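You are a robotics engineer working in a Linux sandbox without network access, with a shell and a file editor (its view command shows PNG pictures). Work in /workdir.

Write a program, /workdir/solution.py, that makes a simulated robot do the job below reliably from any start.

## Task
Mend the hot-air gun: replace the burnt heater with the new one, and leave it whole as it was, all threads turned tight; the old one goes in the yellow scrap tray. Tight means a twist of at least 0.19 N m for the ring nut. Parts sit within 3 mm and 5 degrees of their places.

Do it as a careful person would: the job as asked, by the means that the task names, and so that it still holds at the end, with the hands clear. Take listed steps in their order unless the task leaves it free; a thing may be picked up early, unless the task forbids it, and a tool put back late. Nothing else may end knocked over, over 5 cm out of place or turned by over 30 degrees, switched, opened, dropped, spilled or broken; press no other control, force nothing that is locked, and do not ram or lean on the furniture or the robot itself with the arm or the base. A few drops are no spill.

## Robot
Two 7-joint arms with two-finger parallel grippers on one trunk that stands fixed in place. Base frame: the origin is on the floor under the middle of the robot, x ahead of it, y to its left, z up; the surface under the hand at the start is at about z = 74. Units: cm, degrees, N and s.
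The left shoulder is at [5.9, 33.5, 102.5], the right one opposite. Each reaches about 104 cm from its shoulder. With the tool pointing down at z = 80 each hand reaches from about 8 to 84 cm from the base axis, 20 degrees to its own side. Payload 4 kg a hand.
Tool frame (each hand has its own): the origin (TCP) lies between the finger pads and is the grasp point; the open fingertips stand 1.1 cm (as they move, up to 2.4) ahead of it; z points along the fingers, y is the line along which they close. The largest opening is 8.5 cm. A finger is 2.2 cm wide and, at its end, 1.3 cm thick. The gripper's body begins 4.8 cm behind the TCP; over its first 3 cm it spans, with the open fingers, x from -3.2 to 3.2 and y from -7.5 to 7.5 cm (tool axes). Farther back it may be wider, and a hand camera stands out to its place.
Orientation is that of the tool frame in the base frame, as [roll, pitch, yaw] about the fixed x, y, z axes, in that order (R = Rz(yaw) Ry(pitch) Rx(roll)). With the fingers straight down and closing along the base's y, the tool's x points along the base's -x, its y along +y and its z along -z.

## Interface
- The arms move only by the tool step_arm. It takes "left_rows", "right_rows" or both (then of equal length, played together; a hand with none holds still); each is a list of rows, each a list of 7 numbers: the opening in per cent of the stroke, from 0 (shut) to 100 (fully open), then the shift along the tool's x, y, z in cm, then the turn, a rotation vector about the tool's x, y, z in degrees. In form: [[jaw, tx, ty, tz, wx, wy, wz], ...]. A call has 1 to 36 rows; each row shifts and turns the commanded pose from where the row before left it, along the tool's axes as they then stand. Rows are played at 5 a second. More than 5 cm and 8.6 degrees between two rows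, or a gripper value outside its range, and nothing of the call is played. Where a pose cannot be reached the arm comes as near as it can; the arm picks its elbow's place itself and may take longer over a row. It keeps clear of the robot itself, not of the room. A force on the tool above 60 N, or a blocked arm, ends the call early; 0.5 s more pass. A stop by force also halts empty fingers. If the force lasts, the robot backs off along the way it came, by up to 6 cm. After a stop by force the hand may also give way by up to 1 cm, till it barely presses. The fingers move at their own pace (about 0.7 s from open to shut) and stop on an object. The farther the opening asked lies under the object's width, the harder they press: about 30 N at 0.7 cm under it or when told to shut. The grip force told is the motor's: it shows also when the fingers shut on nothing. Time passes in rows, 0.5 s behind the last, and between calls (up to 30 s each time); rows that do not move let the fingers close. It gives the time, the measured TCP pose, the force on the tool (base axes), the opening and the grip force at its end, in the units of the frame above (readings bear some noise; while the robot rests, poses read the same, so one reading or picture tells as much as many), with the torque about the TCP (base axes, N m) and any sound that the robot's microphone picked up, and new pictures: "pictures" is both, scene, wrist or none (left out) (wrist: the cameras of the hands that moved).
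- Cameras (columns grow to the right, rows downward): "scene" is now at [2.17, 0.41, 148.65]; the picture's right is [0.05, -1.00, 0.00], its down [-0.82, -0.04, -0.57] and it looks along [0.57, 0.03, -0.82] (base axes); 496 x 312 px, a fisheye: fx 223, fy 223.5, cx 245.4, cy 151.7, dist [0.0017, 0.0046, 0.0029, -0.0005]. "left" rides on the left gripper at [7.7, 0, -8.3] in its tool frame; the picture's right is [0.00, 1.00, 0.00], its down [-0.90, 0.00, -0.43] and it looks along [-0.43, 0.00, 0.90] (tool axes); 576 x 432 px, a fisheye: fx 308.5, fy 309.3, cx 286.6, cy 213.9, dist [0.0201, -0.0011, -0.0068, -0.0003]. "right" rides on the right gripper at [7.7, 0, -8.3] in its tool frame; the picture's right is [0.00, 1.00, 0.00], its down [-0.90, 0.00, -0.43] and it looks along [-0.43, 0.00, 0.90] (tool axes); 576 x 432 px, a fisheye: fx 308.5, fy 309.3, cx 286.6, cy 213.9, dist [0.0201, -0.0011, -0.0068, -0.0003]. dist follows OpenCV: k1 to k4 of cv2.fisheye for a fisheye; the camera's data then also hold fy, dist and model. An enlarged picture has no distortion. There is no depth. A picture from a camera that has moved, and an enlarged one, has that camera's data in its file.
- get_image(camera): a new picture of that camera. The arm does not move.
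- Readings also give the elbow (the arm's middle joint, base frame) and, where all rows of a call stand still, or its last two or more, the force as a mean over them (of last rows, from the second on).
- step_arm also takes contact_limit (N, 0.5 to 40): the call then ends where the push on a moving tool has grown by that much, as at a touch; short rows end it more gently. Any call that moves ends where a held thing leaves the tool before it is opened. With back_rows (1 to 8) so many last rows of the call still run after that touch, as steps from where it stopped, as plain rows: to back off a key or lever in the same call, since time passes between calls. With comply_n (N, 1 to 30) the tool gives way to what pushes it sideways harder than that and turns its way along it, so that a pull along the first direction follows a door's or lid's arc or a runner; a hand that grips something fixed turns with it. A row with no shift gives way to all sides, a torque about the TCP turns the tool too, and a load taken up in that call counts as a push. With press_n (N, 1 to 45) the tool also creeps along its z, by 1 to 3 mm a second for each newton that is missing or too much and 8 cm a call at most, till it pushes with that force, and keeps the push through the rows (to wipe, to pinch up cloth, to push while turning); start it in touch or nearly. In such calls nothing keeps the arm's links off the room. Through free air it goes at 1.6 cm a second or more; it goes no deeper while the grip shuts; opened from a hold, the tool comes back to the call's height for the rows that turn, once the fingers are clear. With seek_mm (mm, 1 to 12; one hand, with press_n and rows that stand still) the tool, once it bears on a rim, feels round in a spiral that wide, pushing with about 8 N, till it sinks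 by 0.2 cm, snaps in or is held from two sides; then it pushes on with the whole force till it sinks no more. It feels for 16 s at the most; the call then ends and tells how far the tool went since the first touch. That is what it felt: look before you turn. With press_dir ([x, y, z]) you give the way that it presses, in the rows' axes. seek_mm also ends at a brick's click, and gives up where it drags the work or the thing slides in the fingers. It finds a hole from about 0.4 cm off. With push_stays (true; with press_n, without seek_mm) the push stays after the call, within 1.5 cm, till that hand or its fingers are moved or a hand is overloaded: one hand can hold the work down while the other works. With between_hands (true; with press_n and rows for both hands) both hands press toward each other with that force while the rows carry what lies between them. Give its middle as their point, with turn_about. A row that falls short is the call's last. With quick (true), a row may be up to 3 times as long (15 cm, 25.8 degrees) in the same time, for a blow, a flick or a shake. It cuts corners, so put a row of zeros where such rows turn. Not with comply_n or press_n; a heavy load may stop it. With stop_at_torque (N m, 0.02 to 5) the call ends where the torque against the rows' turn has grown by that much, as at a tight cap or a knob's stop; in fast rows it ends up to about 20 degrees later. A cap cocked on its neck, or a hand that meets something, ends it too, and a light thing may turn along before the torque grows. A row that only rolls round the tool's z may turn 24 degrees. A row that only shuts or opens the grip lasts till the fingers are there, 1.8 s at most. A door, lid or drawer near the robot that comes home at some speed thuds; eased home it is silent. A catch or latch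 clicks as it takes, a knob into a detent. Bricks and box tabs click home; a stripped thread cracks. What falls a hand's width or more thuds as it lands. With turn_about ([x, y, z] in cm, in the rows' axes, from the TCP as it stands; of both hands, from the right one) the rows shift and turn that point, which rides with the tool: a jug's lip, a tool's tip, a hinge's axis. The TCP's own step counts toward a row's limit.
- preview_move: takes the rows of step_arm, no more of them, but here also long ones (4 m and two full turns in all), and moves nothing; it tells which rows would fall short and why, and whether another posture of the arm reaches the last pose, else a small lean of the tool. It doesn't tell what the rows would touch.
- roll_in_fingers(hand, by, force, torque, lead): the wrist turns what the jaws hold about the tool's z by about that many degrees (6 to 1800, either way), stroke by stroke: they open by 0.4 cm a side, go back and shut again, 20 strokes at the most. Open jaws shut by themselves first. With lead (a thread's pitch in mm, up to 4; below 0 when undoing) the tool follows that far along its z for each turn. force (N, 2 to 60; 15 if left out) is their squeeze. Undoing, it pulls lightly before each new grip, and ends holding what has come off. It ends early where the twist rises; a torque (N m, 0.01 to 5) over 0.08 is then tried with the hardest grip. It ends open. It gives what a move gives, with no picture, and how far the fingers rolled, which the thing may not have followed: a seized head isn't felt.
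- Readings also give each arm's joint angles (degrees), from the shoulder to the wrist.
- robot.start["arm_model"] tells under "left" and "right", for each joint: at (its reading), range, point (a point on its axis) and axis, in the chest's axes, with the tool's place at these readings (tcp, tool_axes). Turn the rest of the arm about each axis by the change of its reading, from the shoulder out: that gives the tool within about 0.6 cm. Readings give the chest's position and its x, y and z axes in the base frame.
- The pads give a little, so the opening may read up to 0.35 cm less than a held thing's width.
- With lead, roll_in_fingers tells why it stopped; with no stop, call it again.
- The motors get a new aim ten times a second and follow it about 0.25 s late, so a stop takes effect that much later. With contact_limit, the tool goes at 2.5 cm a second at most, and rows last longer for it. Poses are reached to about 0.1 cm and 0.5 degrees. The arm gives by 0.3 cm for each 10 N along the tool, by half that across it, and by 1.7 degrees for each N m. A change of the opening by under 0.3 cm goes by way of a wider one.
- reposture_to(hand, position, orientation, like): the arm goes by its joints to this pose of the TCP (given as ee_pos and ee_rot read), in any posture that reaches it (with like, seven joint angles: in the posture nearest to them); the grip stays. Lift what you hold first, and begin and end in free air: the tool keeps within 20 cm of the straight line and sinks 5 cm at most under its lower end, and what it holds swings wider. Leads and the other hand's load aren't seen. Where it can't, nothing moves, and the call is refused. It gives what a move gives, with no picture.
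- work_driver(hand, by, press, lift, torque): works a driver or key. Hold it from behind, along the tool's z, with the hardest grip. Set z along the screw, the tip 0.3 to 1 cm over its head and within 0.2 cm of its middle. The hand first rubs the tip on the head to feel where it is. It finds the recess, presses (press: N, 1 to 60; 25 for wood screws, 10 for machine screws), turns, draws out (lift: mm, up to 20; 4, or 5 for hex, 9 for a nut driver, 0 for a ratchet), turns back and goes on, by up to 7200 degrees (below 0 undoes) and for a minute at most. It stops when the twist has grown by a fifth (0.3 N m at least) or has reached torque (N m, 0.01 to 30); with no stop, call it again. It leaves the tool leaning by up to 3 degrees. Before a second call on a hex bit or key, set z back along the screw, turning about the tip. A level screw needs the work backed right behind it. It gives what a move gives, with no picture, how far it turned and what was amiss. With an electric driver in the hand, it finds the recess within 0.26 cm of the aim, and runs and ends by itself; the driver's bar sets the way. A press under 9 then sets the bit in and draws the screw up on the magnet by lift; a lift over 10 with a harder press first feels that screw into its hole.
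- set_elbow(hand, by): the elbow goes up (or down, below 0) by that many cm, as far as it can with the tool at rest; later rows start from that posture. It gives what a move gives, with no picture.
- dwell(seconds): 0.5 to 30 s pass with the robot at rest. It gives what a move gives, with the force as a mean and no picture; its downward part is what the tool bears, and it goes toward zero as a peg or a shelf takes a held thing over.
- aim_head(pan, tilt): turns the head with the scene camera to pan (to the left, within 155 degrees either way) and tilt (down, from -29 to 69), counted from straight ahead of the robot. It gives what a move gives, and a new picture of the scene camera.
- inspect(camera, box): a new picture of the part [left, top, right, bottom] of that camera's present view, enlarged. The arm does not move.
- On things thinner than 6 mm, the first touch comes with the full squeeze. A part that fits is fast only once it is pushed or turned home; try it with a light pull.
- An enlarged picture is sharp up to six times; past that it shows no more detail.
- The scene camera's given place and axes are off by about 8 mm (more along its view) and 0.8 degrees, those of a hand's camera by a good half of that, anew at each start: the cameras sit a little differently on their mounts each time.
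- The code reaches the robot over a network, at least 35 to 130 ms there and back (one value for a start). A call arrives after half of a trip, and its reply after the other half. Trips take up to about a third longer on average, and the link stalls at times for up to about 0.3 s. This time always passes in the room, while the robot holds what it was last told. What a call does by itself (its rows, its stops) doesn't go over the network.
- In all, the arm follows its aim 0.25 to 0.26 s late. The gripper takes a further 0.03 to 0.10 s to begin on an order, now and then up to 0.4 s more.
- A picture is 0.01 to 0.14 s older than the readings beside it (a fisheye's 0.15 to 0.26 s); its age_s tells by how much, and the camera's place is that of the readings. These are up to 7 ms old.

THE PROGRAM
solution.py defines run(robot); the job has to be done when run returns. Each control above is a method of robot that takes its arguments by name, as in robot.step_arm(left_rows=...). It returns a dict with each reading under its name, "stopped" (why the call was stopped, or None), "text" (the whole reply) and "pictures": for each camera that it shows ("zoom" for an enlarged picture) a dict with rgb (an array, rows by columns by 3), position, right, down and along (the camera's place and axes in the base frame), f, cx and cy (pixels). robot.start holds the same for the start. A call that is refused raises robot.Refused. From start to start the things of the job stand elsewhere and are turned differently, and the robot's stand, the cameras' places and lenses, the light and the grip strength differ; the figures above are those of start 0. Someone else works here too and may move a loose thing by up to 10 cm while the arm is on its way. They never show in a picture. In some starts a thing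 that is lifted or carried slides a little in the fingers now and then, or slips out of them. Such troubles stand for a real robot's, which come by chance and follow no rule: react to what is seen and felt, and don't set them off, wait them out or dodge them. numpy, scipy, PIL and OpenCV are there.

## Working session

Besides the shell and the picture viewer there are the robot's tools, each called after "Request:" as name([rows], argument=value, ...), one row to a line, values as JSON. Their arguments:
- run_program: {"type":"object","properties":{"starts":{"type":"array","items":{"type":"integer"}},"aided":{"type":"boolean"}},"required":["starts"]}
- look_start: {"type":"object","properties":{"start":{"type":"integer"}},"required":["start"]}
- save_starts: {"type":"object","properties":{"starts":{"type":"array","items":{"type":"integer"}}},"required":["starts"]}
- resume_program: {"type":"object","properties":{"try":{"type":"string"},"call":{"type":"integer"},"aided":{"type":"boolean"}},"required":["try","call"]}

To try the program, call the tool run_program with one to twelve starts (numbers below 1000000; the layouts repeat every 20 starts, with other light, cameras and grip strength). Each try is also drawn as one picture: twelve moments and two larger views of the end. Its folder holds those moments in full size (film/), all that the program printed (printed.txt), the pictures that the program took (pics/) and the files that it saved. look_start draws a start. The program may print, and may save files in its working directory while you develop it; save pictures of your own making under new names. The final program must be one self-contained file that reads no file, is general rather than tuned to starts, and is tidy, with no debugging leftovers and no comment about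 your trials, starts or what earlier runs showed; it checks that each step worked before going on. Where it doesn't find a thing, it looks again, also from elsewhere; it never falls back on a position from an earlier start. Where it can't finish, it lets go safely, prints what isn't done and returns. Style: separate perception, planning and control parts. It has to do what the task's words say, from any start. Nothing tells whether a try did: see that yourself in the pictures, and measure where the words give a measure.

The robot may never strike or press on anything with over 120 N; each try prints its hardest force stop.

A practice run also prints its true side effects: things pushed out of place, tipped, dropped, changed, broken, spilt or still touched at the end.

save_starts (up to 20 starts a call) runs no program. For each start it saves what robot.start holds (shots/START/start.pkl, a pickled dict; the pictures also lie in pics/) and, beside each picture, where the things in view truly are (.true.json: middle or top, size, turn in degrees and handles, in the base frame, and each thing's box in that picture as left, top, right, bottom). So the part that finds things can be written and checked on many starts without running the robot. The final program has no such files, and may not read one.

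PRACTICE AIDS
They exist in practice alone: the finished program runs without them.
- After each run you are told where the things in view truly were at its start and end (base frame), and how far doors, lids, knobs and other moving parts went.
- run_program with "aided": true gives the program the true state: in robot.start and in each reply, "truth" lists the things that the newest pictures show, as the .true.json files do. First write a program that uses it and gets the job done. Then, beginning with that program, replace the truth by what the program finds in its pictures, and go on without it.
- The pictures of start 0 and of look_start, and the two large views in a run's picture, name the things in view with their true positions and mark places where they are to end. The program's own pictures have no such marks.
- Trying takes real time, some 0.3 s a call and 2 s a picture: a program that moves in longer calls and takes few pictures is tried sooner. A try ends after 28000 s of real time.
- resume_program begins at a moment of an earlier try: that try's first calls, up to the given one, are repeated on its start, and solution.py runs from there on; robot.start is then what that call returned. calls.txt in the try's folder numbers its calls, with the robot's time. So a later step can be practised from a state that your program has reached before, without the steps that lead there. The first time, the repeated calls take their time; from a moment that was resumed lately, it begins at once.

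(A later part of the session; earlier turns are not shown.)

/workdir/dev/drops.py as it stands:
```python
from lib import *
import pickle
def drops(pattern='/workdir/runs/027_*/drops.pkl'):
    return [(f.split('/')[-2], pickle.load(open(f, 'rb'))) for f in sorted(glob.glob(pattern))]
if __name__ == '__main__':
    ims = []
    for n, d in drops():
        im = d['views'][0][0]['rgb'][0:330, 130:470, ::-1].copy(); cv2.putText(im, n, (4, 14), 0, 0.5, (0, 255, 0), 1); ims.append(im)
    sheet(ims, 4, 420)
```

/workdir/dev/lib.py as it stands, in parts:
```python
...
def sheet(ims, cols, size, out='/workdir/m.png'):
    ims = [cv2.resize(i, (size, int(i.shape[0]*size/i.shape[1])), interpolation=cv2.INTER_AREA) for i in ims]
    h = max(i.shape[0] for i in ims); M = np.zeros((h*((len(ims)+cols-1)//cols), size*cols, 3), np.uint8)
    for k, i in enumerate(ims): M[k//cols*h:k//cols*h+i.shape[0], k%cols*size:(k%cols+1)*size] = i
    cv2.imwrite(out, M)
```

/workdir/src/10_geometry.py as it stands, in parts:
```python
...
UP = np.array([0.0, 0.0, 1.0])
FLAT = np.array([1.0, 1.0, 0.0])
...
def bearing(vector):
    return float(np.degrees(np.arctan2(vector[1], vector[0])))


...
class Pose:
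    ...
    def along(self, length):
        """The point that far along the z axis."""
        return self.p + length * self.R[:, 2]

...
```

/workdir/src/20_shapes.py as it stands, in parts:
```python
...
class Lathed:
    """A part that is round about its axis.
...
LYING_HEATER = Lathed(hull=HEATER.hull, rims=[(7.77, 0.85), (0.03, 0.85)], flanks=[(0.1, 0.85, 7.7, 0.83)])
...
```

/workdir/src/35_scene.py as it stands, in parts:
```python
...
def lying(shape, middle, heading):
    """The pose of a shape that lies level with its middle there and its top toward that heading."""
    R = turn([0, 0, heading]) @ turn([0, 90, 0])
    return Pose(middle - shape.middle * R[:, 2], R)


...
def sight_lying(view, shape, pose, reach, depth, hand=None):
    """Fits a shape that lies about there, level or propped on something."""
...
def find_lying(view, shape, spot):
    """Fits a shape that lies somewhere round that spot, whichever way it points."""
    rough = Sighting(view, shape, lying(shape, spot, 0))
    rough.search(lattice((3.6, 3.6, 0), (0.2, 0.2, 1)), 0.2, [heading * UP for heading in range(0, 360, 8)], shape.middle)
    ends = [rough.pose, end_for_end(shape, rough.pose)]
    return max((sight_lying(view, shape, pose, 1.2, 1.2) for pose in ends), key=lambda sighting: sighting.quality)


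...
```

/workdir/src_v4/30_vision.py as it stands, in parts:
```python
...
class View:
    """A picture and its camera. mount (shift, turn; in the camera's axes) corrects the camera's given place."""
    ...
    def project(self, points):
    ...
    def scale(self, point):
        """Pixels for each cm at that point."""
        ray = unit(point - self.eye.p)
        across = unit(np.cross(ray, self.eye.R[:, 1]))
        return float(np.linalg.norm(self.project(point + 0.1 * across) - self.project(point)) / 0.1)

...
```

```bash
cd /workdir; sed -n 330,630p src/60_job.py; cat dev/hooks.py dev/exp_cycle.py dev/exp_slip.py
```

```text
                if not tray_is_filled(self.cameras.wide(), bench.tray):
                    raise Dropped(part, "isn't in the tray")
                return
            self.move(goal.shifted(12 * UP))
        raise Failure(f"the {part.name} could not be laid in the tray")

    # ---------------------------------------------------------------- parts that have fallen
    def hover_over(self, part, pose, to_stand):
        """Brings the open hand over the best grasp of the lying part. Gives that grasp, or None if there is none."""
        gap = part.width + PICKING_PLAY
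        for grasp in plan_picking(self.bench, self.reach, part, pose, to_stand)[:6]:
            hover = grasp.shifted(PICKING_HOVER * UP)
            if self.hand.can_follow(*self.route(hover, gap), grasp):
                self.travel(hover, gap)
                return grasp
        return None

    def pick_up(self, part, from_above):
        """Grips a lying part from above, if it can be done with its top toward the camera. True if it is known to be so."""
        hand, shape = self.hand, part.lying
        choices = [(False, True), (True, True), (False, False)] if part.shape.holes else [(False, True), (False, False)]
        for flipped, to_stand in choices[-1:] if part is OLD_ELEMENT else choices:
            def oriented(pose):
                return end_for_end(shape, pose) if flipped else pose

            pose = from_above.pose
            if not self.hover_over(part, oriented(pose), to_stand):
                continue
            view = self.cameras.close([pose.p, pose.along(shape.height)], 3.5)
            near = sight_lying(view, shape, pose, 2.0, 2.4, hand=(hand.pose, hand.gap))
            if to_stand and part.shape.holes and not shows_holes(view, part.shape, oriented(near.pose)):
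                continue
            pose = oriented(fuse(from_above, near) if near.quality > GOOD_FIT else pose)
            grasp = self.hover_over(part, pose, to_stand)
            if grasp:
                self.lower(grasp)
                self.move(hand.aim.shifted(0.25 * UP))
                self.grip(part, pose)
                self.move(hand.aim.shifted(PICKING_HOVER * UP), step=1.0)
                return to_stand
        raise Failure(f"the hand can't get at the {part.name} where it lies")

    def grip(self, part, pose):
        """Shuts the fingers on the part, which is at that pose."""
        self.hand.set_gap(part.width - 0.8)
        self.part, self.held, self.unturned = part, self.hand.pose.inverse() @ pose, self.usual
        self.held.p[1] = 0
        self.feel_hold()

    def lay_aside(self):
        """Lays a part that was picked up as it lay on a spot where the hand gets at it better."""
        part, hand = self.part, self.hand
        goal = plan_relaying(self.bench, self.reach, part, self.held, attitude_angles(hand.aim.R)[1])
        self.travel(goal.shifted(PICKING_HOVER * UP))
        self.lower(goal.shifted(-UP), force=2.0)
        self.let_go(part.width + PICKING_PLAY)
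        self.move(goal.shifted(PICKING_HOVER * UP), step=1.0)

    def recover_from_gun(self, part):
        """True if the part has fallen on to the gun. Unless it sits in its place there, it is taken down."""
        bench = self.bench
        home, rise = bench.neck + part.seat * UP, part.engage + part.skirt
        bench.places[part] = Pose(home + rise * UP)
        self.travel(backed(side_grasp(part, home + rise / 2 * UP, self.usual), 11), FULL_GAP)
        del bench.places[part]
        view = self.cameras.close([home, home + (rise + part.shape.height) * UP], 3.5)
        sighting = sight_perched(view, part.standing, home, rise)
        if sighting.quality < SURE_FIT:
            return False
        pose = coaxial(Pose(home), self.settle(sighting))
        if pose.p[2] < home[2] + 0.4:
            bench.note(part, pose.p)
            self.face(part, working_gap(part), self.usual)
            return True
        grasp = pose @ side_grasp(part, np.zeros(3), self.usual)
        self.move(backed(grasp, 9))
        self.move(grasp, step=0.5, gap=working_gap(part) + 1, contact_limit=4)
        self.grip(part, pose)
        self.move(self.hand.aim.shifted((home[2] + rise + 1.5 - pose.p[2]) * pose.R[:, 2]), step=0.8)
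        self.check_hold()
        self.park()
        return True

    def recover_from_bench(self, part):
        """Finds the part on the bench and stands it up if it lies. The burnt heater stays in the tray, or else in the hand."""
        for _ in range(4):
            self.bench.places.pop(part, None)
            sighting = self.find_fallen(part)
            if sighting is None:
                return
            if part is OLD_ELEMENT and self.bench.in_tray(sighting.pose.p, sighting.pose.along(HEATER.height)):
                return
            top_up = self.pick_up(part, sighting)
            if part is OLD_ELEMENT:
                return
            if top_up:
                self.check_hold()
                if can_stand(self.held):
                    return self.park()
            self.lay_aside()
        raise Failure(f"the {part.name} could not be stood up again")

    def recover(self, part):
        """Draws the hand back and up from where the part was lost, then sees where that has gone."""
        hand = self.hand
        self.bench.places.pop(part, None)
        hand.set_gap(max(hand.gap, part.width + PICKING_PLAY))
        self.move(backed(hand.aim), step=1.0, contact_limit=4)
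        self.move(Pose(hand.aim.p * FLAT + self.lookouts[0][0].p[2] * UP, hand.aim.R))
        if not self.recover_from_gun(part):
            self.recover_from_bench(part)

    # ---------------------------------------------------------------- the ring nut
    def at_nut(self, azimuth):
        return Pose(self.bench.neck + 0.65 * UP, attitude(azimuth, SIDE_DIP))

    def go_to_nut(self):
        for _ in range(3):
            self.face(BARREL_SET, NUT_GAP, self.usual)
            self.travel(backed(self.at_nut(self.usual)))
            if self.move(self.at_nut(self.usual), step=0.5, contact_limit=5):
                return
            self.move(backed(self.hand.aim), step=1.5)
        raise Failure("something is in the way at the nut")

    def leave_nut(self):
        self.hand.set_gap(NUT_GAP)
        self.move(self.at_nut(self.usual))
        self.move(backed(self.hand.aim, 8), step=1.5)

    def regrip_nut(self, azimuth):
        """Opens, swings to the azimuth and grips the nut."""
        hand = self.hand
        for _ in range(3):
            poses = [hand.aim] + glide(hand.aim, self.at_nut(azimuth), swing=8.5)
            hand.play(poses + poses[-1:], [NUT_GAP] * len(poses) + [NUT_GRIP])
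            if abs(hand.opening - NUT_WIDTH) < 0.5:
                return
            self.leave_nut()
            self.go_to_nut()
        raise Failure("the nut is not between the fingers")

    def undo_nut(self, angle):
        hand, (low, high) = self.hand, self.swing
        self.go_to_nut()
        for _ in range(int(np.ceil(angle / (high - low)))):
            self.regrip_nut(low)
            hand.play(glide(hand.aim, self.at_nut(high), swing=8.5))
            if hand.torque[2] < -DRAGGING_TORQUE:
                self.leave_nut()
                self.go_to_nut()
        self.leave_nut()

    def do_up_nut(self):
        """Turns the nut on till it holds against the twist that counts as tight."""
        hand, (low, high) = self.hand, self.swing
        self.go_to_nut()
        for _ in range(int(2 * 360 * NUT_TRAVEL / THREAD_PITCH / (high - low))):
            self.regrip_nut(high)
            if hand.play(glide(hand.aim, self.at_nut(low), swing=8.5), stop_at_torque=0.2):
                continue
            for azimuth in np.arange(attitude_angles(hand.aim.R)[0], low, -2.5)[1:]:
                hand.play([self.at_nut(azimuth)])
                if hand.torque[2] > TIGHT_TORQUE:
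                    self.leave_nut()
                    return
                if hand.torque[2] < 0.08:
                    break
        raise Failure("the nut doesn't come tight")

    # ---------------------------------------------------------------- the steps
    def barrel_is_free(self):
        """Lifts the held barrel a little and looks whether the handle stays behind."""
        before = self.see_ribs()
        self.move(self.hand.aim.shifted(1.2 * UP), step=0.4)
        return np.linalg.norm(self.see_ribs() - before) < 0.5

    def raise_barrel(self, height):
        """Lifts the barrel, and wiggles it as long as the mica hood is wedged in it. True if the hood is down then.

        A barrel that has slid down in the fingers isn't wiggled, since they would work its nozzle loose.
        """
        neck, stage = self.bench.neck, self.hand.aim.shifted(height * UP)
        for poses in [glide(self.hand.aim, stage, 0.8) + [stage]] + 4 * list(plan_wiggles(stage)):
            self.hand.play(poses)
            self.feel_hold()
            if hood_is_down(self.cameras.close_from_head([neck], 5), neck):
                return True
            self.check_hold()
            if grip_height(self.held) > BARREL_SET.grip + 1.2:
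                break
        return False

    def remove_barrel(self):
        if not self.bench.in_gun(BARREL_SET):
            return
        for angle in (360 * NUT_TRAVEL / THREAD_PITCH + 90, 200, 200, 200, 200):
            self.undo_nut(angle)
            self.take(BARREL_SET)
            seated = self.hand.aim
            if self.barrel_is_free() and self.raise_barrel(3.2) and self.raise_barrel(4.0):
                self.lift(0.6)
                return self.park()
            self.lower(seated)
            self.let_stand()
        raise Failure("the barrel doesn't come off")

    def remove_hood(self):
        if self.bench.in_gun(MICA_HOOD):
            self.take(MICA_HOOD)
            self.lift(MICA_HOOD.engage + 1.2)
            self.park()

    def remove_heater(self):
        if OLD_ELEMENT in self.bench.places:
            self.take(OLD_ELEMENT, SHALLOW)
            self.lift(SOCKET_DEPTH + 1.5)
        if self.part:
            self.discard()
        self.travel(backed(side_grasp(NEW_ELEMENT, self.bench.neck - SOCKET_DEPTH * UP, self.usual)))
        self.watch_gun()
        seen = self.locate(NECK, self.bench.neck, 0.6)
        if seen:
            self.bench.move_gun(seen.p)

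    def install(self, part):
        for attempt in itertools.count():
            if self.bench.is_home(part):
                return
            if attempt == 3:
                raise Failure(f"the {part.name} doesn't sit in its place")
            clear = part.engage + part.skirt + 1.0 if self.bench.in_gun(part) else 3
            self.take(part)
            self.lift(clear)
            self.fit()

    def tighten(self):
        for _ in range(3):
            self.do_up_nut()
            self.travel(Pose(self.bench.neck + SURVEY[-1][0], attitude(*SURVEY[-1][1:])))
            if self.nut_height() < self.nut_home + 0.25:
                return
            self.undo_nut(360)
        raise Failure("the nut binds before it is home")

    def withdraw(self):
        """Sets down what the hand still holds, and takes the hand clear of the bench."""
        hand = self.hand
        if self.part and can_stand(self.held):
            with contextlib.suppress(Failure):
                self.park()
        if self.part:
            hand.move(hand.aim.shifted(-30 * UP), step=0.5, contact_limit=3)
            self.let_go(working_gap(self.part))
        if hand.gap == NUT_GRIP:
            hand.set_gap(NUT_GAP)
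        if self.bench:
            self.move(backed(hand.aim, 5), step=1.5)
            self.travel(Pose(self.bench.neck + (-3, 18, 22), attitude(85, 50)))

    def carry_out(self, step):
        """Does the step; if a part falls on the way, recovers it and goes on from there."""
        fallen = None
        for _ in range(6):
            try:
                if fallen:
                    self.recover(fallen.part)
                return step()
            except Dropped as drop:
                fallen = drop
        raise fallen

    def steps(self):
        return [("look over the bench", self.survey),
                ("take off the ring nut and the barrel", self.remove_barrel),
                ("take off the mica hood", self.remove_hood),
                ("put the burnt heater in the scrap tray", self.remove_heater),
                ("fit the new heater", lambda: self.install(NEW_ELEMENT)),
                ("put the mica hood back", lambda: self.install(MICA_HOOD)),
                ("put the barrel back", lambda: self.install(BARREL_SET)),
                ("turn the ring nut tight", self.tighten)]


def run(robot):
    job = Job(robot)
    steps = job.steps()
    try:
        while steps:
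            job.carry_out(steps[0][1])
            del steps[0]
        print("The gun is mended.")
    except Exception as failure:
        print(f"Stopped: {failure}. Not done: {'; '.join(name for name, _ in steps)}.")
    try:
        job.withdraw()
    except Exception as failure:
        print(f"The hand isn't clear of the bench: {failure}.")


# ---- development hooks
np.set_printoptions(precision=2, suppress=True, linewidth=200)
_TRUTH = {}
_LAST = {}
def _name(shape, pose):
    if shape in (HEATER, SEATED_HEATER, LYING_HEATER):
        c = pose.along(3.9); d = lambda n: np.linalg.norm(c - _TRUTH[n]['centre']) if n in _TRUTH else 99
        return min(('new heater', 'burnt heater'), key=d), 3.9
    return {id(LYING_BARREL): ('steel barrel', 3.85), id(LYING_HOOD): ('mica hood', 3.1), id(BARREL): ('steel barrel', 3.85), id(HOOD): ('mica hood', 3.1), id(NECK): ('hot-air gun handle', -6.6)}.get(id(shape), ('?', 0))
class _Spy:
    def __init__(s, robot): s.r = robot; s.start = robot.start; s.Refused = robot.Refused; s.n = 0; s.t = 0
    def __getattr__(s, name):
        def call(**kw):
            r = getattr(s.r, name)(**kw); s.n += 1; s.t = r.get('t', s.t); s.last = r
            if r.get('truth'):
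                _TRUTH.clear(); _TRUTH.update({t['name']: t for t in r['truth']})
                for k, t in _TRUTH.items():
                    p = np.array(t.get('centre', t.get('top', [0, 0, 0])))
                    held = _J and _J.part and _J.part.name.split()[-1] in k + (' barrel' if k in ('ring nut', 'air nozzle') else '')
                    if k in _LAST and np.linalg.norm(p - _LAST[k]) > 0.9 and not held and k not in ('ring nut', 'air nozzle', 'heat shield ring'): _log('   *moved', k, _LAST[k], '->', p, t.get('tilt'))
                    _LAST[k] = p
                    if held: del _LAST[k]
            extra = [l for l in r['text'].split('\n') if not l.startswith(('t:', 'left_', 'right_', 'chest', 'head pan', 'truth', 'left joints allow', 'right joints allow')) and l.strip()]
            if extra and name in ('step_arm', 'preview_move', 'set_elbow', 'dwell', 'reposture_to'):
                e = ' '.join(extra).replace('(left hand): ', '').replace('; the commanded pose is now the measured one', '').replace('the force on the tool changed by as much as', 'contact').replace('stopped in ', '').replace(" was asked; the commanded pose now lies on the row's line, as far along as the tool got", '')
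                if 'every row' not in e: _log(f'   !{name} {e[:230]}', r.get('left_ee_pos', ''), r.get('left_force', ''), r.get('left_opening', ''))
            return r
        return call
def _log(*a): print(f'[{_S.n} {_S.t:.0f}]', *a)
def _err(shape, pose):
    name, h = _name(shape, pose); t = _TRUTH.get(name)
    return f"{name} err {pose.along(h) - t['centre']} tilt {pose.lean:.1f}/{t.get('tilt')}" if t and 'centre' in t else f'{name} at {pose.p} lean {pose.lean:.1f}'
def _wrap(cls, name, after):
    f = getattr(cls, name)
    def g(self, *a, **k):
        r = f(self, *a, **k); after(self, r, *a, **k); return r
    setattr(cls, name, g)
def _spy(name, after):
    f = globals()[name]
    def g(*a, **k):
        r = f(*a, **k); after(r, *a, **k); return r
    globals()[name] = g
_spy('sight_upright', lambda s, view, shape, foot, *a, **k: _log('  see', _err(shape, s.pose), f'q {s.quality:.2f} off {s.pose.p - foot}'))
_spy('sight_held', lambda s, view, tool, part, held: _log('  held', _err(part.shape, s.pose), f'q {s.quality:.2f} grip {(tool.inverse() @ s.pose).along(part.grip)} slid {(tool.inverse() @ s.pose).p - held.p}'))
_spy('fuse', lambda p, a, b: _log('    fused', _err(a.shape, p), f'q2 {b.quality:.2f} by {p.p - a.pose.p}'))
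_spy('sight_perched', lambda s, view, shape, *a: _log('  perched', _err(shape, s.pose), f'q {s.quality:.2f}'))
_spy('find_lying', lambda s, view, shape, spot: _log('  lying', _err(shape, s.pose), f'q {s.quality:.2f} spot {spot}'))
def _near(s, view, shape, pose, *a, hand=None):
    if hand: _log('  near', _err(shape, s.pose), f'q {s.quality:.2f}')
_spy('sight_lying', _near)
_spy('holes_strength', lambda r, *a: _log('  holes', round(r, 3)))
for _n in ('hood_is_down', 'tray_is_filled', 'is_pale', 'can_stand'): _spy(_n, lambda r, *a, _n=_n: _log('  ', _n, r))
_spy('find_tray', lambda s, *a: _log('  tray', s and (s.pose.p, round(bearing(s.pose.R[:, 0])), round(s.quality, 2)), _TRUTH.get('scrap yellow', {}).get('top')))
def _state(self, n, r): _log(n, r if r is not None else '', self.hand.pose.p, attitude_angles(self.hand.pose.R).round(), 'q', np.round(self.hand.reply['left_joint angles']), 'elbow', self.hand.elbow.round())
for _n in ('take', 'park', 'fit', 'discard', 'undo_nut', 'do_up_nut', 'pick_up', 'grip', 'recover_from_gun', 'lay_aside', 'recover'):
    if hasattr(Job, _n): _wrap(Job, _n, lambda self, r, *a, _n=_n, **k: _state(self, _n, r))
for _n in ('lower', 'nut_height'): _wrap(Job, _n, lambda self, r, *a, _n=_n, **k: _log(_n, round(r, 2)))
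_wrap(Job, 'see_ribs', lambda self, r: _log('  ribs', r - self.bench.neck - (0 if self.ribs is None else self.ribs)))
_wrap(Job, 'hover_over', lambda self, r, part, pose, to_stand: _log('hover', to_stand, r and (r.p, attitude_angles(r.R).round())))
_ln = Job.leave_nut
def _leave(self): _log('twist', self.hand.torque[2]); _ln(self)
Job.leave_nut = _leave
_wrap(Job, 'survey', lambda self, r: _log('survey mount', self.cameras.mount, 'neck', self.bench.neck, 'head', self.cameras.head_mount, 'leaflet', self.bench.leaflet and (self.bench.leaflet.inward(self.bench.centre)[0].round(1), round(bearing(self.bench.leaflet.R[:, 0]))), 'usual', self.usual, 'swing', self.swing, 'spots', len(self.bench.spots), sum(s[2] < self.bench.level - 0.5 for s in self.bench.spots)))
_J = None
_wrap(Hand, 'take_posture', lambda self, r, *a: _log('posture', self.pose.p, np.round(self.reply['left_joint angles']), self.elbow))
_wrap(Job, '__init__', lambda self, r, *a: globals().update(_J=self))
def _steps(self, f=Job.steps):
    import traceback
    def guard(g):
        def h():
            try: g()
            except Dropped as d: _log('DROPPED', d); print('dropped:', d); raise
            except Exception: _log(traceback.format_exc().replace('\n', '\n[ ')); raise
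        return h
    return [(n, guard(g)) for n, g in f(self)]
Job.steps = _steps
_wd = Job.withdraw
def _withdraw(self):
    _wd(self)
    if 'Stopped' in _BUF.getvalue():
        _S.get_image(camera='scene'); _log('end', {k: (t.get('centre'), t.get('tilt')) for k, t in _TRUTH.items()})
        for v in self.overviews(): pass
Job.withdraw = _withdraw
_run = run
def run(robot):
    global _S, _BUF
    import io, contextlib, traceback, sys
    _S = _Spy(robot); _BUF = buf = io.StringIO()
    with contextlib.redirect_stdout(buf):
        try: _run(_S)
        except Exception: print(traceback.format_exc())
    open('log.txt', 'w').write(buf.getvalue())
    print('\n'.join(l[:160] for l in buf.getvalue().strip().split('\n') if not l.startswith('['))[-300:])

# ---- experiment: parts are let fall again and again, aslant, and recovered
def _topple(job, part):
    hand, b = job.hand, job.bench
    gun = b.in_gun(part)
    job.take(part); job.lift(part.engage + part.skirt + 1.2 if gun else 3)
    spot, az = plan_parking(b, job.reach, part, job.usual)
    for _ in range(50):
        foot = b.centre + _RNG.uniform(0.5, 1.1) * (spot - b.centre) + _RNG.normal(0, 2.5, 3) * FLAT + _RNG.uniform(5, 15) * UP
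        goal = placing(job.held, foot, az); goal = goal.turned(_RNG.uniform(8, 15) * towards(_RNG.uniform(0, 360)), goal.p)
        if b.room(goal, part.width + 1, b.balls(), part.balls(job.held)) > 1 and job.reach.ease(goal) > 3: break
    job.travel(goal)
    hand.set_gap(part.width + 2); hand.play([hand.aim] * 3); hand.set_gap(part.width - 0.8)
    _log('PROVOKED', part.name, hand.pose.p); job.feel_hold()
def _exp(robot):
    global _RNG
    _RNG = np.random.default_rng(int(abs(np.sum(robot.start['pictures']['left']['position']) * 1e4)))
    job = Job(robot); job.survey(); job.carry_out(job.remove_barrel)
    for part in [MICA_HOOD] * 2 + [NEW_ELEMENT] * 2 + [BARREL_SET] * 2 + [OLD_ELEMENT]:
        once = [1]
        job.carry_out(lambda: once and once.pop() and _topple(job, part))
        print('ok', part.name[0], end=' | ')
    job.carry_out(job.remove_heater); print('done')
_run = _exp

# ---- experiment: parts are let fall on their way
_PLAN = {}
def _provoke():
    travel = Job.travel
    def slipping(self, goal, gap=None):
        import sys
        key = (self.part and self.part.name, sys._getframe(1).f_code.co_name)
        if _PLAN.pop(key, None):
            hand, part = self.hand, self.part
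            poses = [hand.aim]
            for corner in self.route(goal): poses += glide(poses[-1], corner, 3.0)
            k = int(_RNG.integers(1, max(2, len(poses) - 1)))
            poses = poses[1:k + 2]
            hand.play(poses, [hand.gap] * (k - 1) + [part.width + 0.6] * (len(poses) - k + 1))
            hand.play([hand.aim] * 3); hand.set_gap(part.width - 0.8)
            _log('PROVOKED', key, hand.pose.p); self.feel_hold()
            _log('still held'); hand.set_gap(part.width + 1); hand.set_gap(part.width - 0.8); self.feel_hold()
        return travel(self, goal, gap)
    Job.travel = slipping
_provoke()
_plain = _run
def _exp(robot):
    global _RNG
    _RNG = np.random.default_rng(int(abs(np.sum(robot.start['pictures']['left']['position']) * 1e4)))
    keys = [('mica hood', ['park', 'fit'][_RNG.integers(2)]), ('new heater', 'fit')]
    keys += [('burnt heater', 'discard')] * (_RNG.uniform() < 0.5) + [('barrel', ['park', 'fit'][_RNG.integers(2)])] * (_RNG.uniform() < 0.6)
    _PLAN.update({k: 1 for k in keys}); _log(keys)
    _plain(robot)
_run = _exp
```

```bash
cd /workdir; cat dev/t_lying.py dev/lib.py dev/pic.py dev/rec.sh dev/ed.py; ls runs | tail -15; ls runs/030_start8 ; ls runs/030_start8/pics | head -5; dev/rec.sh 030_start8 | cut -c1-200 | head -90
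```

```text
from drops import *
import time, multiprocessing as mp
NAMES = {'steel barrel': (LYING_BARREL, 3.85, 1.35), 'mica hood': (LYING_HOOD, 3.1, 1.1), 'burnt heater': (LYING_HEATER, 3.9, .85), 'new heater': (LYING_HEATER, 3.9, .85)}
def work(a):
    n, d, name = a; shape, h, r = NAMES[name]; t = d['truth'][name]; c = np.array(t['centre']); ims = []; S = []
    level = d['bench']['level']; rng = np.random.default_rng(1)
    line = f'{n[4:]:8} {name:12} tilt {t["tilt"]:3}'
    for k, (pic, zooms) in enumerate(d['views']):
        if name not in zooms: continue
        t0 = time.time(); z = View(zooms[name], d['mount'])
        s = find_lying(z, shape, c * FLAT + (level + r) * UP + rng.uniform(-2, 2, 3) * FLAT)
        line += f' | q {s.quality:.2f} e {(s.pose.along(h) - c).round(1)} {s.pose.lean:.0f}'
        ims.append(draw(s)); S.append(s)
    return [line + f' {time.time() - t0:.1f}s'], ims
if __name__ == '__main__':
    cv2.setNumThreads(1)
    jobs = [(n, d, name) for name in NAMES for n, d in drops() if d['truth'].get(name, {}).get('tilt', 0) > 20 and (len(sys.argv) < 2 or sys.argv[1] in name)]
    with mp.Pool(2) as p: res = p.map(work, jobs)
    for o, _ in res: print('\n'.join(o))
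    sheet([i for _, ims in res for i in ims][:72], 9, 200)
import sys, glob; sys.path.insert(0, '/workdir/dev')
from data import *
for _f in sorted(glob.glob('/workdir/src/*.py')): exec(compile(open(_f).read(), _f, 'exec'))
np.set_printoptions(precision=2, suppress=True, linewidth=160)
def draw(s, size=None, pose=None):
    im = s.view.rgb[..., ::-1].copy()
    pts, px, n = s.outline(pose or s.pose)
    for u, v in px: cv2.circle(im, (int(round(u*16)), int(round(v*16))), 16, (0, 0, 255), -1, cv2.LINE_AA, 4)
    if hasattr(s, 'edges') and pose is None:
        for (u, v), m in zip(s.edges, s.misses(s.pose)):
            if abs(m) < 0.035: cv2.circle(im, (int(round(u*16)), int(round(v*16))), 16, (0, 255, 0), -1, cv2.LINE_AA, 4)
    cv2.putText(im, f'{s.quality:.2f}', (5, 20), 0, 0.7, (0, 255, 0), 2)
    return im
def sheet(ims, cols, size, out='/workdir/m.png'):
    ims = [cv2.resize(i, (size, int(i.shape[0]*size/i.shape[1])), interpolation=cv2.INTER_AREA) for i in ims]
    h = max(i.shape[0] for i in ims); M = np.zeros((h*((len(ims)+cols-1)//cols), size*cols, 3), np.uint8)
    for k, i in enumerate(ims): M[k//cols*h:k//cols*h+i.shape[0], k%cols*size:(k%cols+1)*size] = i
    cv2.imwrite(out, M)
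import sys, glob, subprocess
def pics(d):
    calls = [l.split()[-1] for l in open(d + '/calls.txt')]
    files = sorted(f for f in glob.glob(d + '/pics/*.png') if not f.split('/')[-1].startswith('000'))
    return dict(zip([i + 1 for i, c in enumerate(calls) if c in ('inspect', 'get_image', 'aim_head')], files))
if __name__ == '__main__':
    from mont import mont
    files = []
    for a in sys.argv[3:]:
        d, ns = a.split(':'); P = pics('/workdir/runs/' + d)
        files += [P[int(n)] for n in ns.split(',')]
    mont(files, '/workdir/m.png', int(sys.argv[1]), int(sys.argv[2]))
#!/bin/bash
# prints the recovery parts of the logs
for f in "$@"; do echo "== $f"; awk '/PROVOKED|DROPPED/{p=1} p{print} /\] recover |Traceback/{p=0}' runs/$f/log.txt | grep -v -E -e '  ribs|\*moved|(see|lying) .* q 0\.[0-4]|pick_up|can_stand True|is_pale True|recover_from_gun False|step_arm row [0-9]+ contact|\] lower -?0\.[01]' | sed -E 's/ q \[.*//; s/array//g; s/ +/ /g; s/ (spot|off|by) \[.*//' | cut -c1-${W:-170}; done
def edit(p, *pairs):
    p = '/workdir/' + p; s = open(p).read()
    for a, b in pairs:
        assert s.count(a) == 1, (p, a, s.count(a))
        s = s.replace(a, b)
    open(p, 'w').write(s)
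027_start2
027_start3
027_start4
027_start5
027_start7
027_start8
028_start73
029_start0
029_start1
029_start2
029_start3
030_start4
030_start5
030_start7
030_start8
calls.txt
film
film.png
log.txt
pics
printed.txt
solution.py
000_left.json
000_left.png
000_right.json
000_right.png
000_scene.json
== 030_start8
[118 255] PROVOKED mica hood [59.74 5.52 92.66]
[123 264] perched mica hood at [53.5 -8.23 87.64] lean 1.7 q 0.39
[127 274] see mica hood err [ 0.23 0.18 -0.12] tilt 0.1/0 q 0.83
[127 274] recover [ 48.2 -2.6 106.15] [15. 95. 0.]
[137 299] PROVOKED mica hood [54.49 9.06 89.56]
[142 307] perched mica hood err [ 2.69 -11.43 15.11] tilt 34.7/90 q 0.35
[146 317] see mica hood err [ 33.56 -12.98 3.3 ] tilt 0.4/90 q 0.50
[148 317] lying mica hood err [ 5.29 -1.98 -1.16] tilt 106.9/90 q 0.51
[150 317] lying mica hood err [ 0.09 0.09 -0.15] tilt 93.0/90 q 0.93
[150 317] hover True None
[152 342] hover True (([51.66, 8.59, 77.89]), ([246., 115., 10.]))
[153 342] near mica hood err [-0.08 -0.19 -0.17] tilt 88.2/90 q 0.95
[153 342] holes 0.011
[156 356] hover False (([52.27, 9.13, 77.17]), ([66., 35., 0.]))
[157 356] near mica hood err [0.18 0.23 0.39] tilt 84.8/90 q 0.65
[157 356] fused mica hood err [0.02 0.03 0.06] tilt 91.8/90 q2 0.65
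[159 363] hover False (([51.87, 9.03, 77.98]), ([ 65., 50., -10.]))
[160 367] lower -0.2
[162 370] grip [51.9 9.1 78.02] [ 65. 50. -10.]
[166 380] lower 0.93
[168 383] lay_aside [51.84 21.58 83.19] [90. 50. 0.]
[172 387] see mica hood err [ 33.2 -25.23 3.7 ] tilt 0.9/90 q 0.50
[177 387] lying mica hood err [-0.19 0.16 -0.23] tilt 88.9/90 q 0.68
[181 387] lying mica hood err [ 0.04 0.31 -0.28] tilt 92.0/90 q 0.98
[183 430] hover True (([51.27, 16.22, 76.71]), ([ 89., 112., -10.]))
[184 430] near mica hood err [ 0.09 0.31 -0.22] tilt 92.6/90 q 0.99
[184 430] holes 0.236
[184 430] fused mica hood err [ 0.08 0.37 -0.34] tilt 92.3/90 q2 0.99
[186 436] hover True (([51.31, 16.27, 76.64]), ([ 89., 112., -10.]))
[187 440] lower 0.3
[189 443] grip [51.22 16.3 77.22] [ 89. 112. -10.]
[191 445] held mica hood err [ 0.08 -0.1 0.07] tilt 90.0/90 q 0.88 grip [0.38 0.05 2.09] slid [ 0.2 0.09 -0.42]
[193 450] held mica hood err [0.08 0.02 0.1 ] tilt 0.0/0 q 0.92 grip [0.36 0.05 2.13] slid [-0.02 0. 0.04]
[199 457] see mica hood err [0.07 0.03 0.09] tilt 0.5/0 q 0.98
[199 457] park [56.81 17.77 82.39] [88. 22. -1.]
[199 457] recover [56.81 17.77 82.39] [88. 22. -1.]
[209 475] PROVOKED new heater [46.78 12.34 92.36]
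[214 483] perched burnt heater err [0.07 0.02 0.85] tilt 14.9/0 q 0.55
[220 492] lying burnt heater err [ 1.43 8.53 -13.86] tilt 90.6/0 q 0.54
[220 492] is_pale False
[221 492] is_pale False
[222 492] is_pale False
[223 492] is_pale False
[224 492] lying new heater err [-0.12 -0.3 0.51] tilt 90.5/90 q 0.65
[225 492] is_pale False
[227 492] is_pale False
[228 492] lying new heater err [-0.11 -0.29 0.47] tilt 90.6/90 q 0.64
[230 492] is_pale False
[231 492] lying burnt heater err [ 1.31 8.44 -13.58] tilt 93.8/0 q 0.54
[231 492] is_pale False
[233 566] hover True (([46.17, 20.38, 77.23]), ([275., 111., 0.]))
[234 566] near new heater err [0.03 0.19 0.14] tilt 88.5/90 q 0.52
[234 566] holes 0.376
[236 571] hover True (([46.17, 20.38, 77.23]), ([275., 111., 0.]))
[237 575] lower -0.66
[239 578] grip [46.2 20.39 76.78] [275. 111. -0.]
[241 580] held new heater err [0.07 0.08 0.06] tilt 90.2/90 q 0.92 grip [0.45 0.04 1.82] slid [0.44 0.12 0.37]
[243 593] held new heater err [ 0.05 -0.01 0.16] tilt 0.4/1 q 0.94 grip [0.46 0.04 1.82] slid [ 0.01 -0. 0. ]
[249 600] see new heater err [ 0.04 -0.02 0.13] tilt 0.3/0 q 0.95
[249 600] park [53.72 24.95 82.61] [88. 20. -1.]
[249 600] recover [53.72 24.95 82.61] [88. 20. -1.]
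[259 617] PROVOKED new heater [48.8 15.76 90.46]
[264 626] perched burnt heater err [ 0.1 -0.07 0.28] tilt 8.0/0 q 0.62
[265 626] fused burnt heater err [ 0.09 -0.39 0.06] tilt 5.5/0 q2 0.56
[267 632] see burnt heater err [ 0.03 -0. 0.17] tilt 0.4/0 q 1.00
[268 632] fused burnt heater err [ 0.03 -0.01 0.16] tilt 0.2/0 q2 0.86
[268 632] recover_from_gun True [53.57 -1.61 95.24] [88. 20. -0.]
[268 632] recover [53.57 -1.61 95.24] [88. 20. -0.]
```

```bash
cd /workdir/dev; cat drops.py; time python3 t_lying.py heater
```

```text
from lib import *
import pickle
def drops(pattern='/workdir/runs/027_*/drops.pkl'):
    return [(f.split('/')[-2], pickle.load(open(f, 'rb'))) for f in sorted(glob.glob(pattern))]
if __name__ == '__main__':
    ims = []
    for n, d in drops():
        im = d['views'][0][0]['rgb'][0:330, 130:470, ::-1].copy(); cv2.putText(im, n, (4, 14), 0, 0.5, (0, 255, 0), 1); ims.append(im)
    sheet(ims, 4, 420)
start0   burnt heater tilt  72 | q 0.86 e [-0.2  0.  -0.7] 76 | q 0.68 e [-0.1  0.1 -0.1] 118 | q 0.86 e [-0.4 -0.1 -0.8] 76 5.3s
start1   burnt heater tilt  90 | q 0.59 e [-0.2  0.1  0.1] 82 | q 0.79 e [-0.3  0.4 -0.8] 98 | q 0.69 e [0.1 0.3 0.4] 94 5.3s
start18  burnt heater tilt  21 | q 0.37 e [ 0.2  5.1 -0.9] 74 | q 0.46 e [ 3.1 -2.  -3. ] 71 | q 0.37 e [ 0.5 -3.8 -4.9] 78 6.2s
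start2   burnt heater tilt  96 | q 0.69 e [0.1 0.  0. ] 87 | q 0.42 e [ 3.3  2.3 -1.2] 120 | q 0.23 e [ 1.6 -0.8 -0.6] 111 5.9s
start3   burnt heater tilt  90 | q 0.57 e [0.1 0.7 1.6] 84 | q 0.74 e [-0.2 -0.  -0.5] 88 | q 0.50 e [ 1.5  0.2 -0.9] 86 4.4s
start4   burnt heater tilt  90 | q 0.81 e [-0.  -0.6 -0.7] 82 | q 0.81 e [ 0.2 -0.7 -0.8] 82 | q 0.67 e [ 0.1 -0.3  0.1] 97 4.2s
start5   burnt heater tilt  90 | q 0.80 e [-0.3 -0.1  0.3] 113 | q 0.55 e [ 1.5  2.2 -1.3] 92 | q 0.52 e [1.1 2.1 0.6] 111 4.6s
start7   burnt heater tilt  90 | q 0.69 e [0.1 0.3 0.2] 92 | q 0.83 e [0.1 0.2 0.1] 86 | q 0.61 e [-0.   0.3  0.8] 86 4.5s
start0   new heater   tilt 110 | q 0.77 e [-0.2  0.4 -0.9] 72 | q 0.78 e [ 0.2  0.4 -1.1] 108 | q 0.74 e [-0.3  0.2 -0.5] 109 5.6s
start1   new heater   tilt  90 | q 0.79 e [-0.1  0.   0.4] 88 | q 0.85 e [-0.3 -0.   0.8] 85 | q 0.71 e [0.3 0.1 0.6] 85 3.2s
start18  new heater   tilt  90 | q 0.00 e [-4.7 -0.1 75.5] 66 | q 0.00 e [-0.3 -2.8 75.2] 66 | q 0.00 e [-3.3 -3.7 76.8] 66 5.1s
start2   new heater   tilt 112 | q 0.80 e [-0.1 -0.1  0.3] 77 | q 0.74 e [ 0.2  0.3 -1.4] 108 | q 0.70 e [0.  0.1 0.2] 74 3.0s
start5   new heater   tilt  90 | q 0.82 e [-0.  -0.   0.4] 91 | q 0.82 e [-0.3  0.1  0.7] 94 | q 0.74 e [0.2 0.1 0.2] 90 3.0s
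start7   new heater   tilt  90 | q 0.66 e [0.2 0.1 0.6] 89 | q 0.72 e [0.1 0.  0.4] 87 | q 0.69 e [-0.  -0.  -0.3] 87 3.1s
real	1m51.424s
user	3m8.280s
sys	0m2.482s
```

```bash
cd /workdir/dev; cat > t_look.py <<'E'
from drops import *
ims=[]
for n,d in drops():
    for name in ('new heater','burnt heater'):
        t=d['truth'].get(name,{})
        if t.get('tilt',0)==90:
            pic,z=d['views'][1]
            if name in z:
                v=View(z[name],d['mount']); c=v.project(np.array(t['centre'])); s=v.scale(np.array(t['centre']))*5
                x0,y0=np.maximum((c-s).astype(int),0); im=v.rgb[y0:y0+int(2*s),x0:x0+int(2*s),::-1].copy(); ims.append(cv2.resize(im,(440,440)))
sheet(ims[:8],4,440)
E
python3 t_look.py
```

```text
(no output)
```

View /workdir/m.png

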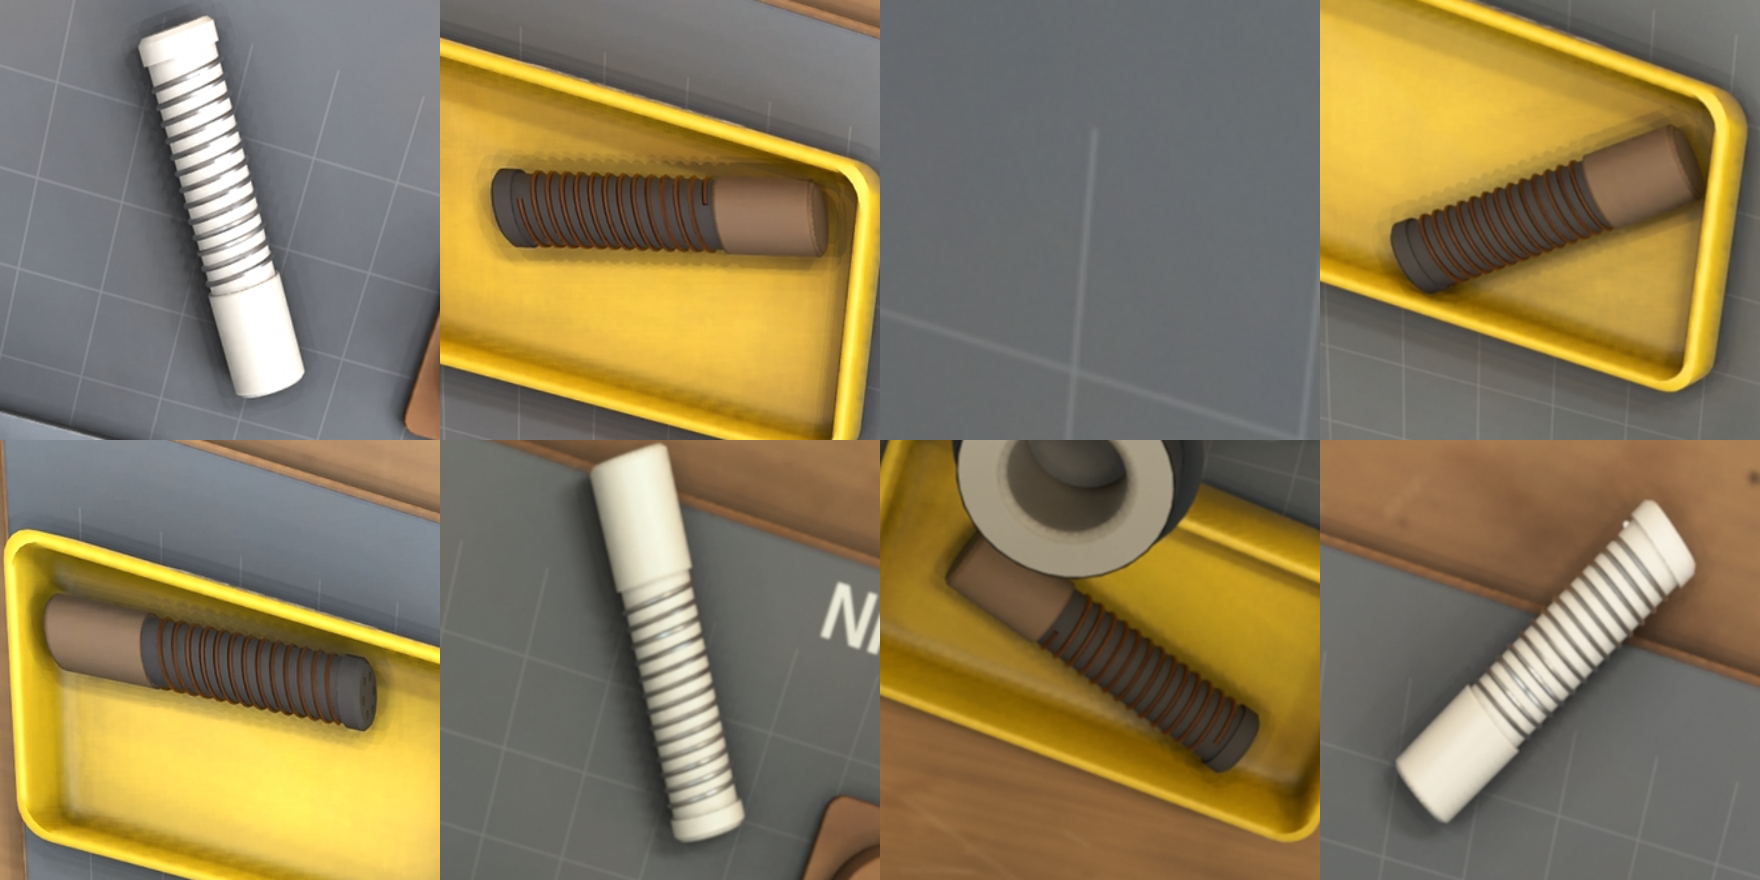

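```bash
cd /workdir/dev; cat > t_model.py <<'E'
from drops import *
import multiprocessing as mp
def variant(rc, mid, disc, e=0.03):
    hull=[(0,0.85),(2.45,0.85),(2.46,rc),(7.29,rc),(7.3,0.85),(7.8,0.85)]
    rims=[(7.8-e,0.85),(e,0.85)]+[(2.43,0.85)]*mid+[(7.32,0.85)]*disc
    return Lathed(hull=hull,rims=rims,flanks=[(0.1,0.85,2.4,0.85),(2.6,rc,7.2,rc),(7.35,0.85,7.7,0.85)])
V={'old':LYING_HEATER,'78':variant(.78,0,0),'80':variant(.8,0,0),'78m':variant(.78,1,0),'78md':variant(.78,1,1),'76m':variant(.76,1,0),'80m':variant(.8,1,0),'78m.1':variant(.78,1,0,.1)}
def work(a):
    n,d,name=a; t=d['truth'][name]; c=np.array(t['centre']); level=d['bench']['level']; out=[]
    for pic,zooms in d['views']:
        if name not in zooms: continue
        z=View(zooms[name],d['mount']); s0=find_lying(z,LYING_HEATER,c*FLAT+(level+.85)*UP)
        h=bearing(s0.pose.R[:,2]); row=[]
        for k,shape in V.items():
            ss=[sight_lying(z,shape,lying(shape,c+[.3,-.2,.3],h+e),1.2,1.2) for e in (0,180)]
            ss.sort(key=lambda s:-s.quality); s=ss[0]
            row.append((s.quality,ss[1].quality,np.linalg.norm(s.pose.along(3.9)-c),abs(s.pose.lean-t['tilt']),abs(s.pose.lean-t['tilt'])<abs(180-s.pose.lean-t['tilt']) if t['tilt']!=90 else np.nan))
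        out.append((name,row))
    return out
if __name__=='__main__':
    cv2.setNumThreads(1)
    jobs=[(n,d,name) for name in ('new heater','burnt heater') for n,d in drops() if d['truth'].get(name,{}).get('tilt',0)>60 and d['truth'][name]['centre'][2]>70]
    with mp.Pool(2) as p: res=sum(p.map(work,jobs),[])
    for name in ('new heater','burnt heater'):
        A=np.array([r for n,r in res if n==name],float); print(name,len(A))
        for i,k in enumerate(V): print(f'{k:6}','med',np.nanmedian(A[:,i],0),'mean',np.nanmean(A[:,i],0),'minq',A[:,i,0].min().round(2))
E
time python3 t_model.py
```

```text
new heater 15
old    med [0.78 0.72 0.62 4.87 0.  ] mean [ 0.75  0.72  0.66 14.5   0.17] minq 0.65
78     med [0.82 0.67 0.45 2.11 1.  ] mean [0.81 0.67 0.5  6.9  0.67] minq 0.71
80     med [0.77 0.69 0.59 2.25 1.  ] mean [0.78 0.69 0.71 6.53 0.67] minq 0.69
78m    med [0.75 0.62 0.41 5.61 1.  ] mean [0.74 0.63 0.61 9.54 0.67] minq 0.65
78md   med [0.64 0.56 0.92 8.5  1.  ] mean [ 0.65  0.57  0.99 13.9   0.83] minq 0.55
76m    med [0.75 0.59 0.59 6.18 1.  ] mean [ 0.75  0.59  0.61 10.79  0.67] minq 0.64
80m    med [0.73 0.65 0.44 6.   1.  ] mean [0.73 0.65 0.56 7.73 0.83] minq 0.59
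78m.1  med [0.71 0.63 0.8  3.11 1.  ] mean [ 0.73  0.62  0.7  11.69  0.83] minq 0.62
burnt heater 21
old    med [0.7  0.68 1.   5.82 1.  ] mean [0.69 0.66 1.12 8.12 1.  ] minq 0.37
78     med [0.72 0.68 1.06 4.43 1.  ] mean [0.7  0.64 1.1  8.21 1.  ] minq 0.37
80     med [0.74 0.69 0.92 7.77 1.  ] mean [0.71 0.66 1.11 9.1  0.67] minq 0.33
78m    med [0.73 0.68 0.65 4.76 1.  ] mean [0.7  0.63 0.87 9.58 0.67] minq 0.31
78md   med [ 0.7   0.61  0.77 10.02  1.  ] mean [ 0.69  0.59  0.87 12.31  1.  ] minq 0.38
76m    med [0.7  0.66 0.81 5.3  1.  ] mean [0.69 0.61 0.97 9.31 0.67] minq 0.33
80m    med [0.73 0.71 0.5  7.66 0.  ] mean [ 0.71  0.66  0.85 11.02  0.33] minq 0.32
78m.1  med [0.71 0.65 1.05 9.78 1.  ] mean [ 0.69  0.61  1.08 13.56  0.83] minq 0.37
real	7m7.512s
user	13m49.982s
sys	0m2.411s
```

```bash
cd /workdir; W=200 dev/rec.sh 030_start7 | tail -30; tail -25 runs/030_start7/log.txt | cut -c1-220; W=200 dev/rec.sh 030_start5 | tail -32
```

```text
== 030_start7
[124 257] PROVOKED mica hood [53.83 11.61 90.82]
[129 266] perched mica hood at [48.44 2.58 88.51] lean 34.9 q 0.39
[132 274] see mica hood err [ 0.23 0.27 -0.25] tilt 0.5/0 q 0.90
[132 274] recover [ 43.27 6.8 106.93] [15. 95. 0.]
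ok m | Traceback (most recent call last):
  File "solution.py", line 1967, in run
    try: _run(_S)
         ~~~~^^^^
  File "solution.py", line 1991, in _exp
    job.carry_out(lambda: once and once.pop() and _topple(job, part))
    ~~~~~~~~~~~~~^^^^^^^^^^^^^^^^^^^^^^^^^^^^^^^^^^^^^^^^^^^^^^^^^^^^
  File "solution.py", line 1846, in carry_out
    return step()
  File "solution.py", line 1991, in <lambda>
    job.carry_out(lambda: once and once.pop() and _topple(job, part))
                                                  ~~~~~~~^^^^^^^^^^^
  File "solution.py", line 1976, in _topple
    job.take(part); job.lift(part.engage + part.skirt + 1.2 if gun else 3)
    ~~~~~~~~^^^^^^
  File "solution.py", line 1913, in g
    r = f(self, *a, **k); after(self, r, *a, **k); return r
  File "solution.py", line 1503, in take
    azimuth = self.face(part, working_gap(part), self.usual + turned, blocked)
  File "solution.py", line 1487, in face
    azimuth = plan_azimuth(bench, self.reach, part, foot, wanted, blocked)
  File "solution.py", line 936, in plan_azimuth
    raise Failure(f"the hand can't get at the {part.name}")
<run_path>.Failure: the hand can't get at the mica hood

[112 251] PROVOKED mica hood [65.07 9.49 86.43]
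[117 260] perched mica hood at [53.28 -7.26 88.84] lean 35.0 q 0.38
[121 271] see mica hood err [ 0.29 0.22 -0.37] tilt 0.5/0 q 0.93
[121 271] recover [ 48.62 -2.99 108.54] [15. 95. -0.]
[131 295] PROVOKED mica hood [58.59 4.98 90.93]
[136 303] perched mica hood err [ -5.67 -11.55 13.36] tilt 35.2/0 q 0.42
[141 313] see mica hood err [ 0.13 0.16 -0.25] tilt 0.5/0 q 0.80
[141 313] recover [ 48.51 -3.03 108.55] [15. 95. -0.]
[151 338] PROVOKED new heater [46.21 -3.04 92.21]
[156 346] perched burnt heater err [ 0.04 -0.12 0.3 ] tilt 12.5/0 q 0.59
[162 356] lying new heater err [6.97 9.7 0.68] tilt 89.5/90 q 0.50
[162 356] is_pale False
[164 356] is_pale False
[165 356] is_pale False
[166 356] lying new heater err [0.01 0.07 0.53] tilt 103.4/90 q 0.64
[167 356] is_pale False
[168 356] lying new heater err [ 3.76 0.42 -0.02] tilt 82.8/90 q 0.50
[168 356] is_pale False
[169 356] is_pale False
[170 356] lying new heater err [ 5.57 0.02 -0.53] tilt 68.7/90 q 0.51
[170 356] is_pale False
[171 356] is_pale False
[172 356] is_pale False
[173 356] hover True None
[173 356] hover True None
[175 422] hover False (([46.64, -4.99, 77.84]), ([105., 70., -10.]))
[176 422] near new heater err [ 0.01 -0.13 1.47] tilt 105.4/90 q 0.70
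[176 422] fused new heater err [0.02 0.08 0.64] tilt 103.6/90 q2 0.70
[178 428] hover False (([46.61, -5. , 77.94]), ([106., 70., -10.]))
[181 434] grip [46.49 -5.03 78.11] [106. 70. -10.]
[183 440] !step_arm left hand out of reach, approached as far as the arm can: row 15 (row 15: joint 4 at its end (1 is at the shoulder); short by 0.5 cm and 2.0 degrees) [50.22, -18.62, 95.55] [-0.2, 
Traceback (most recent call last):
```

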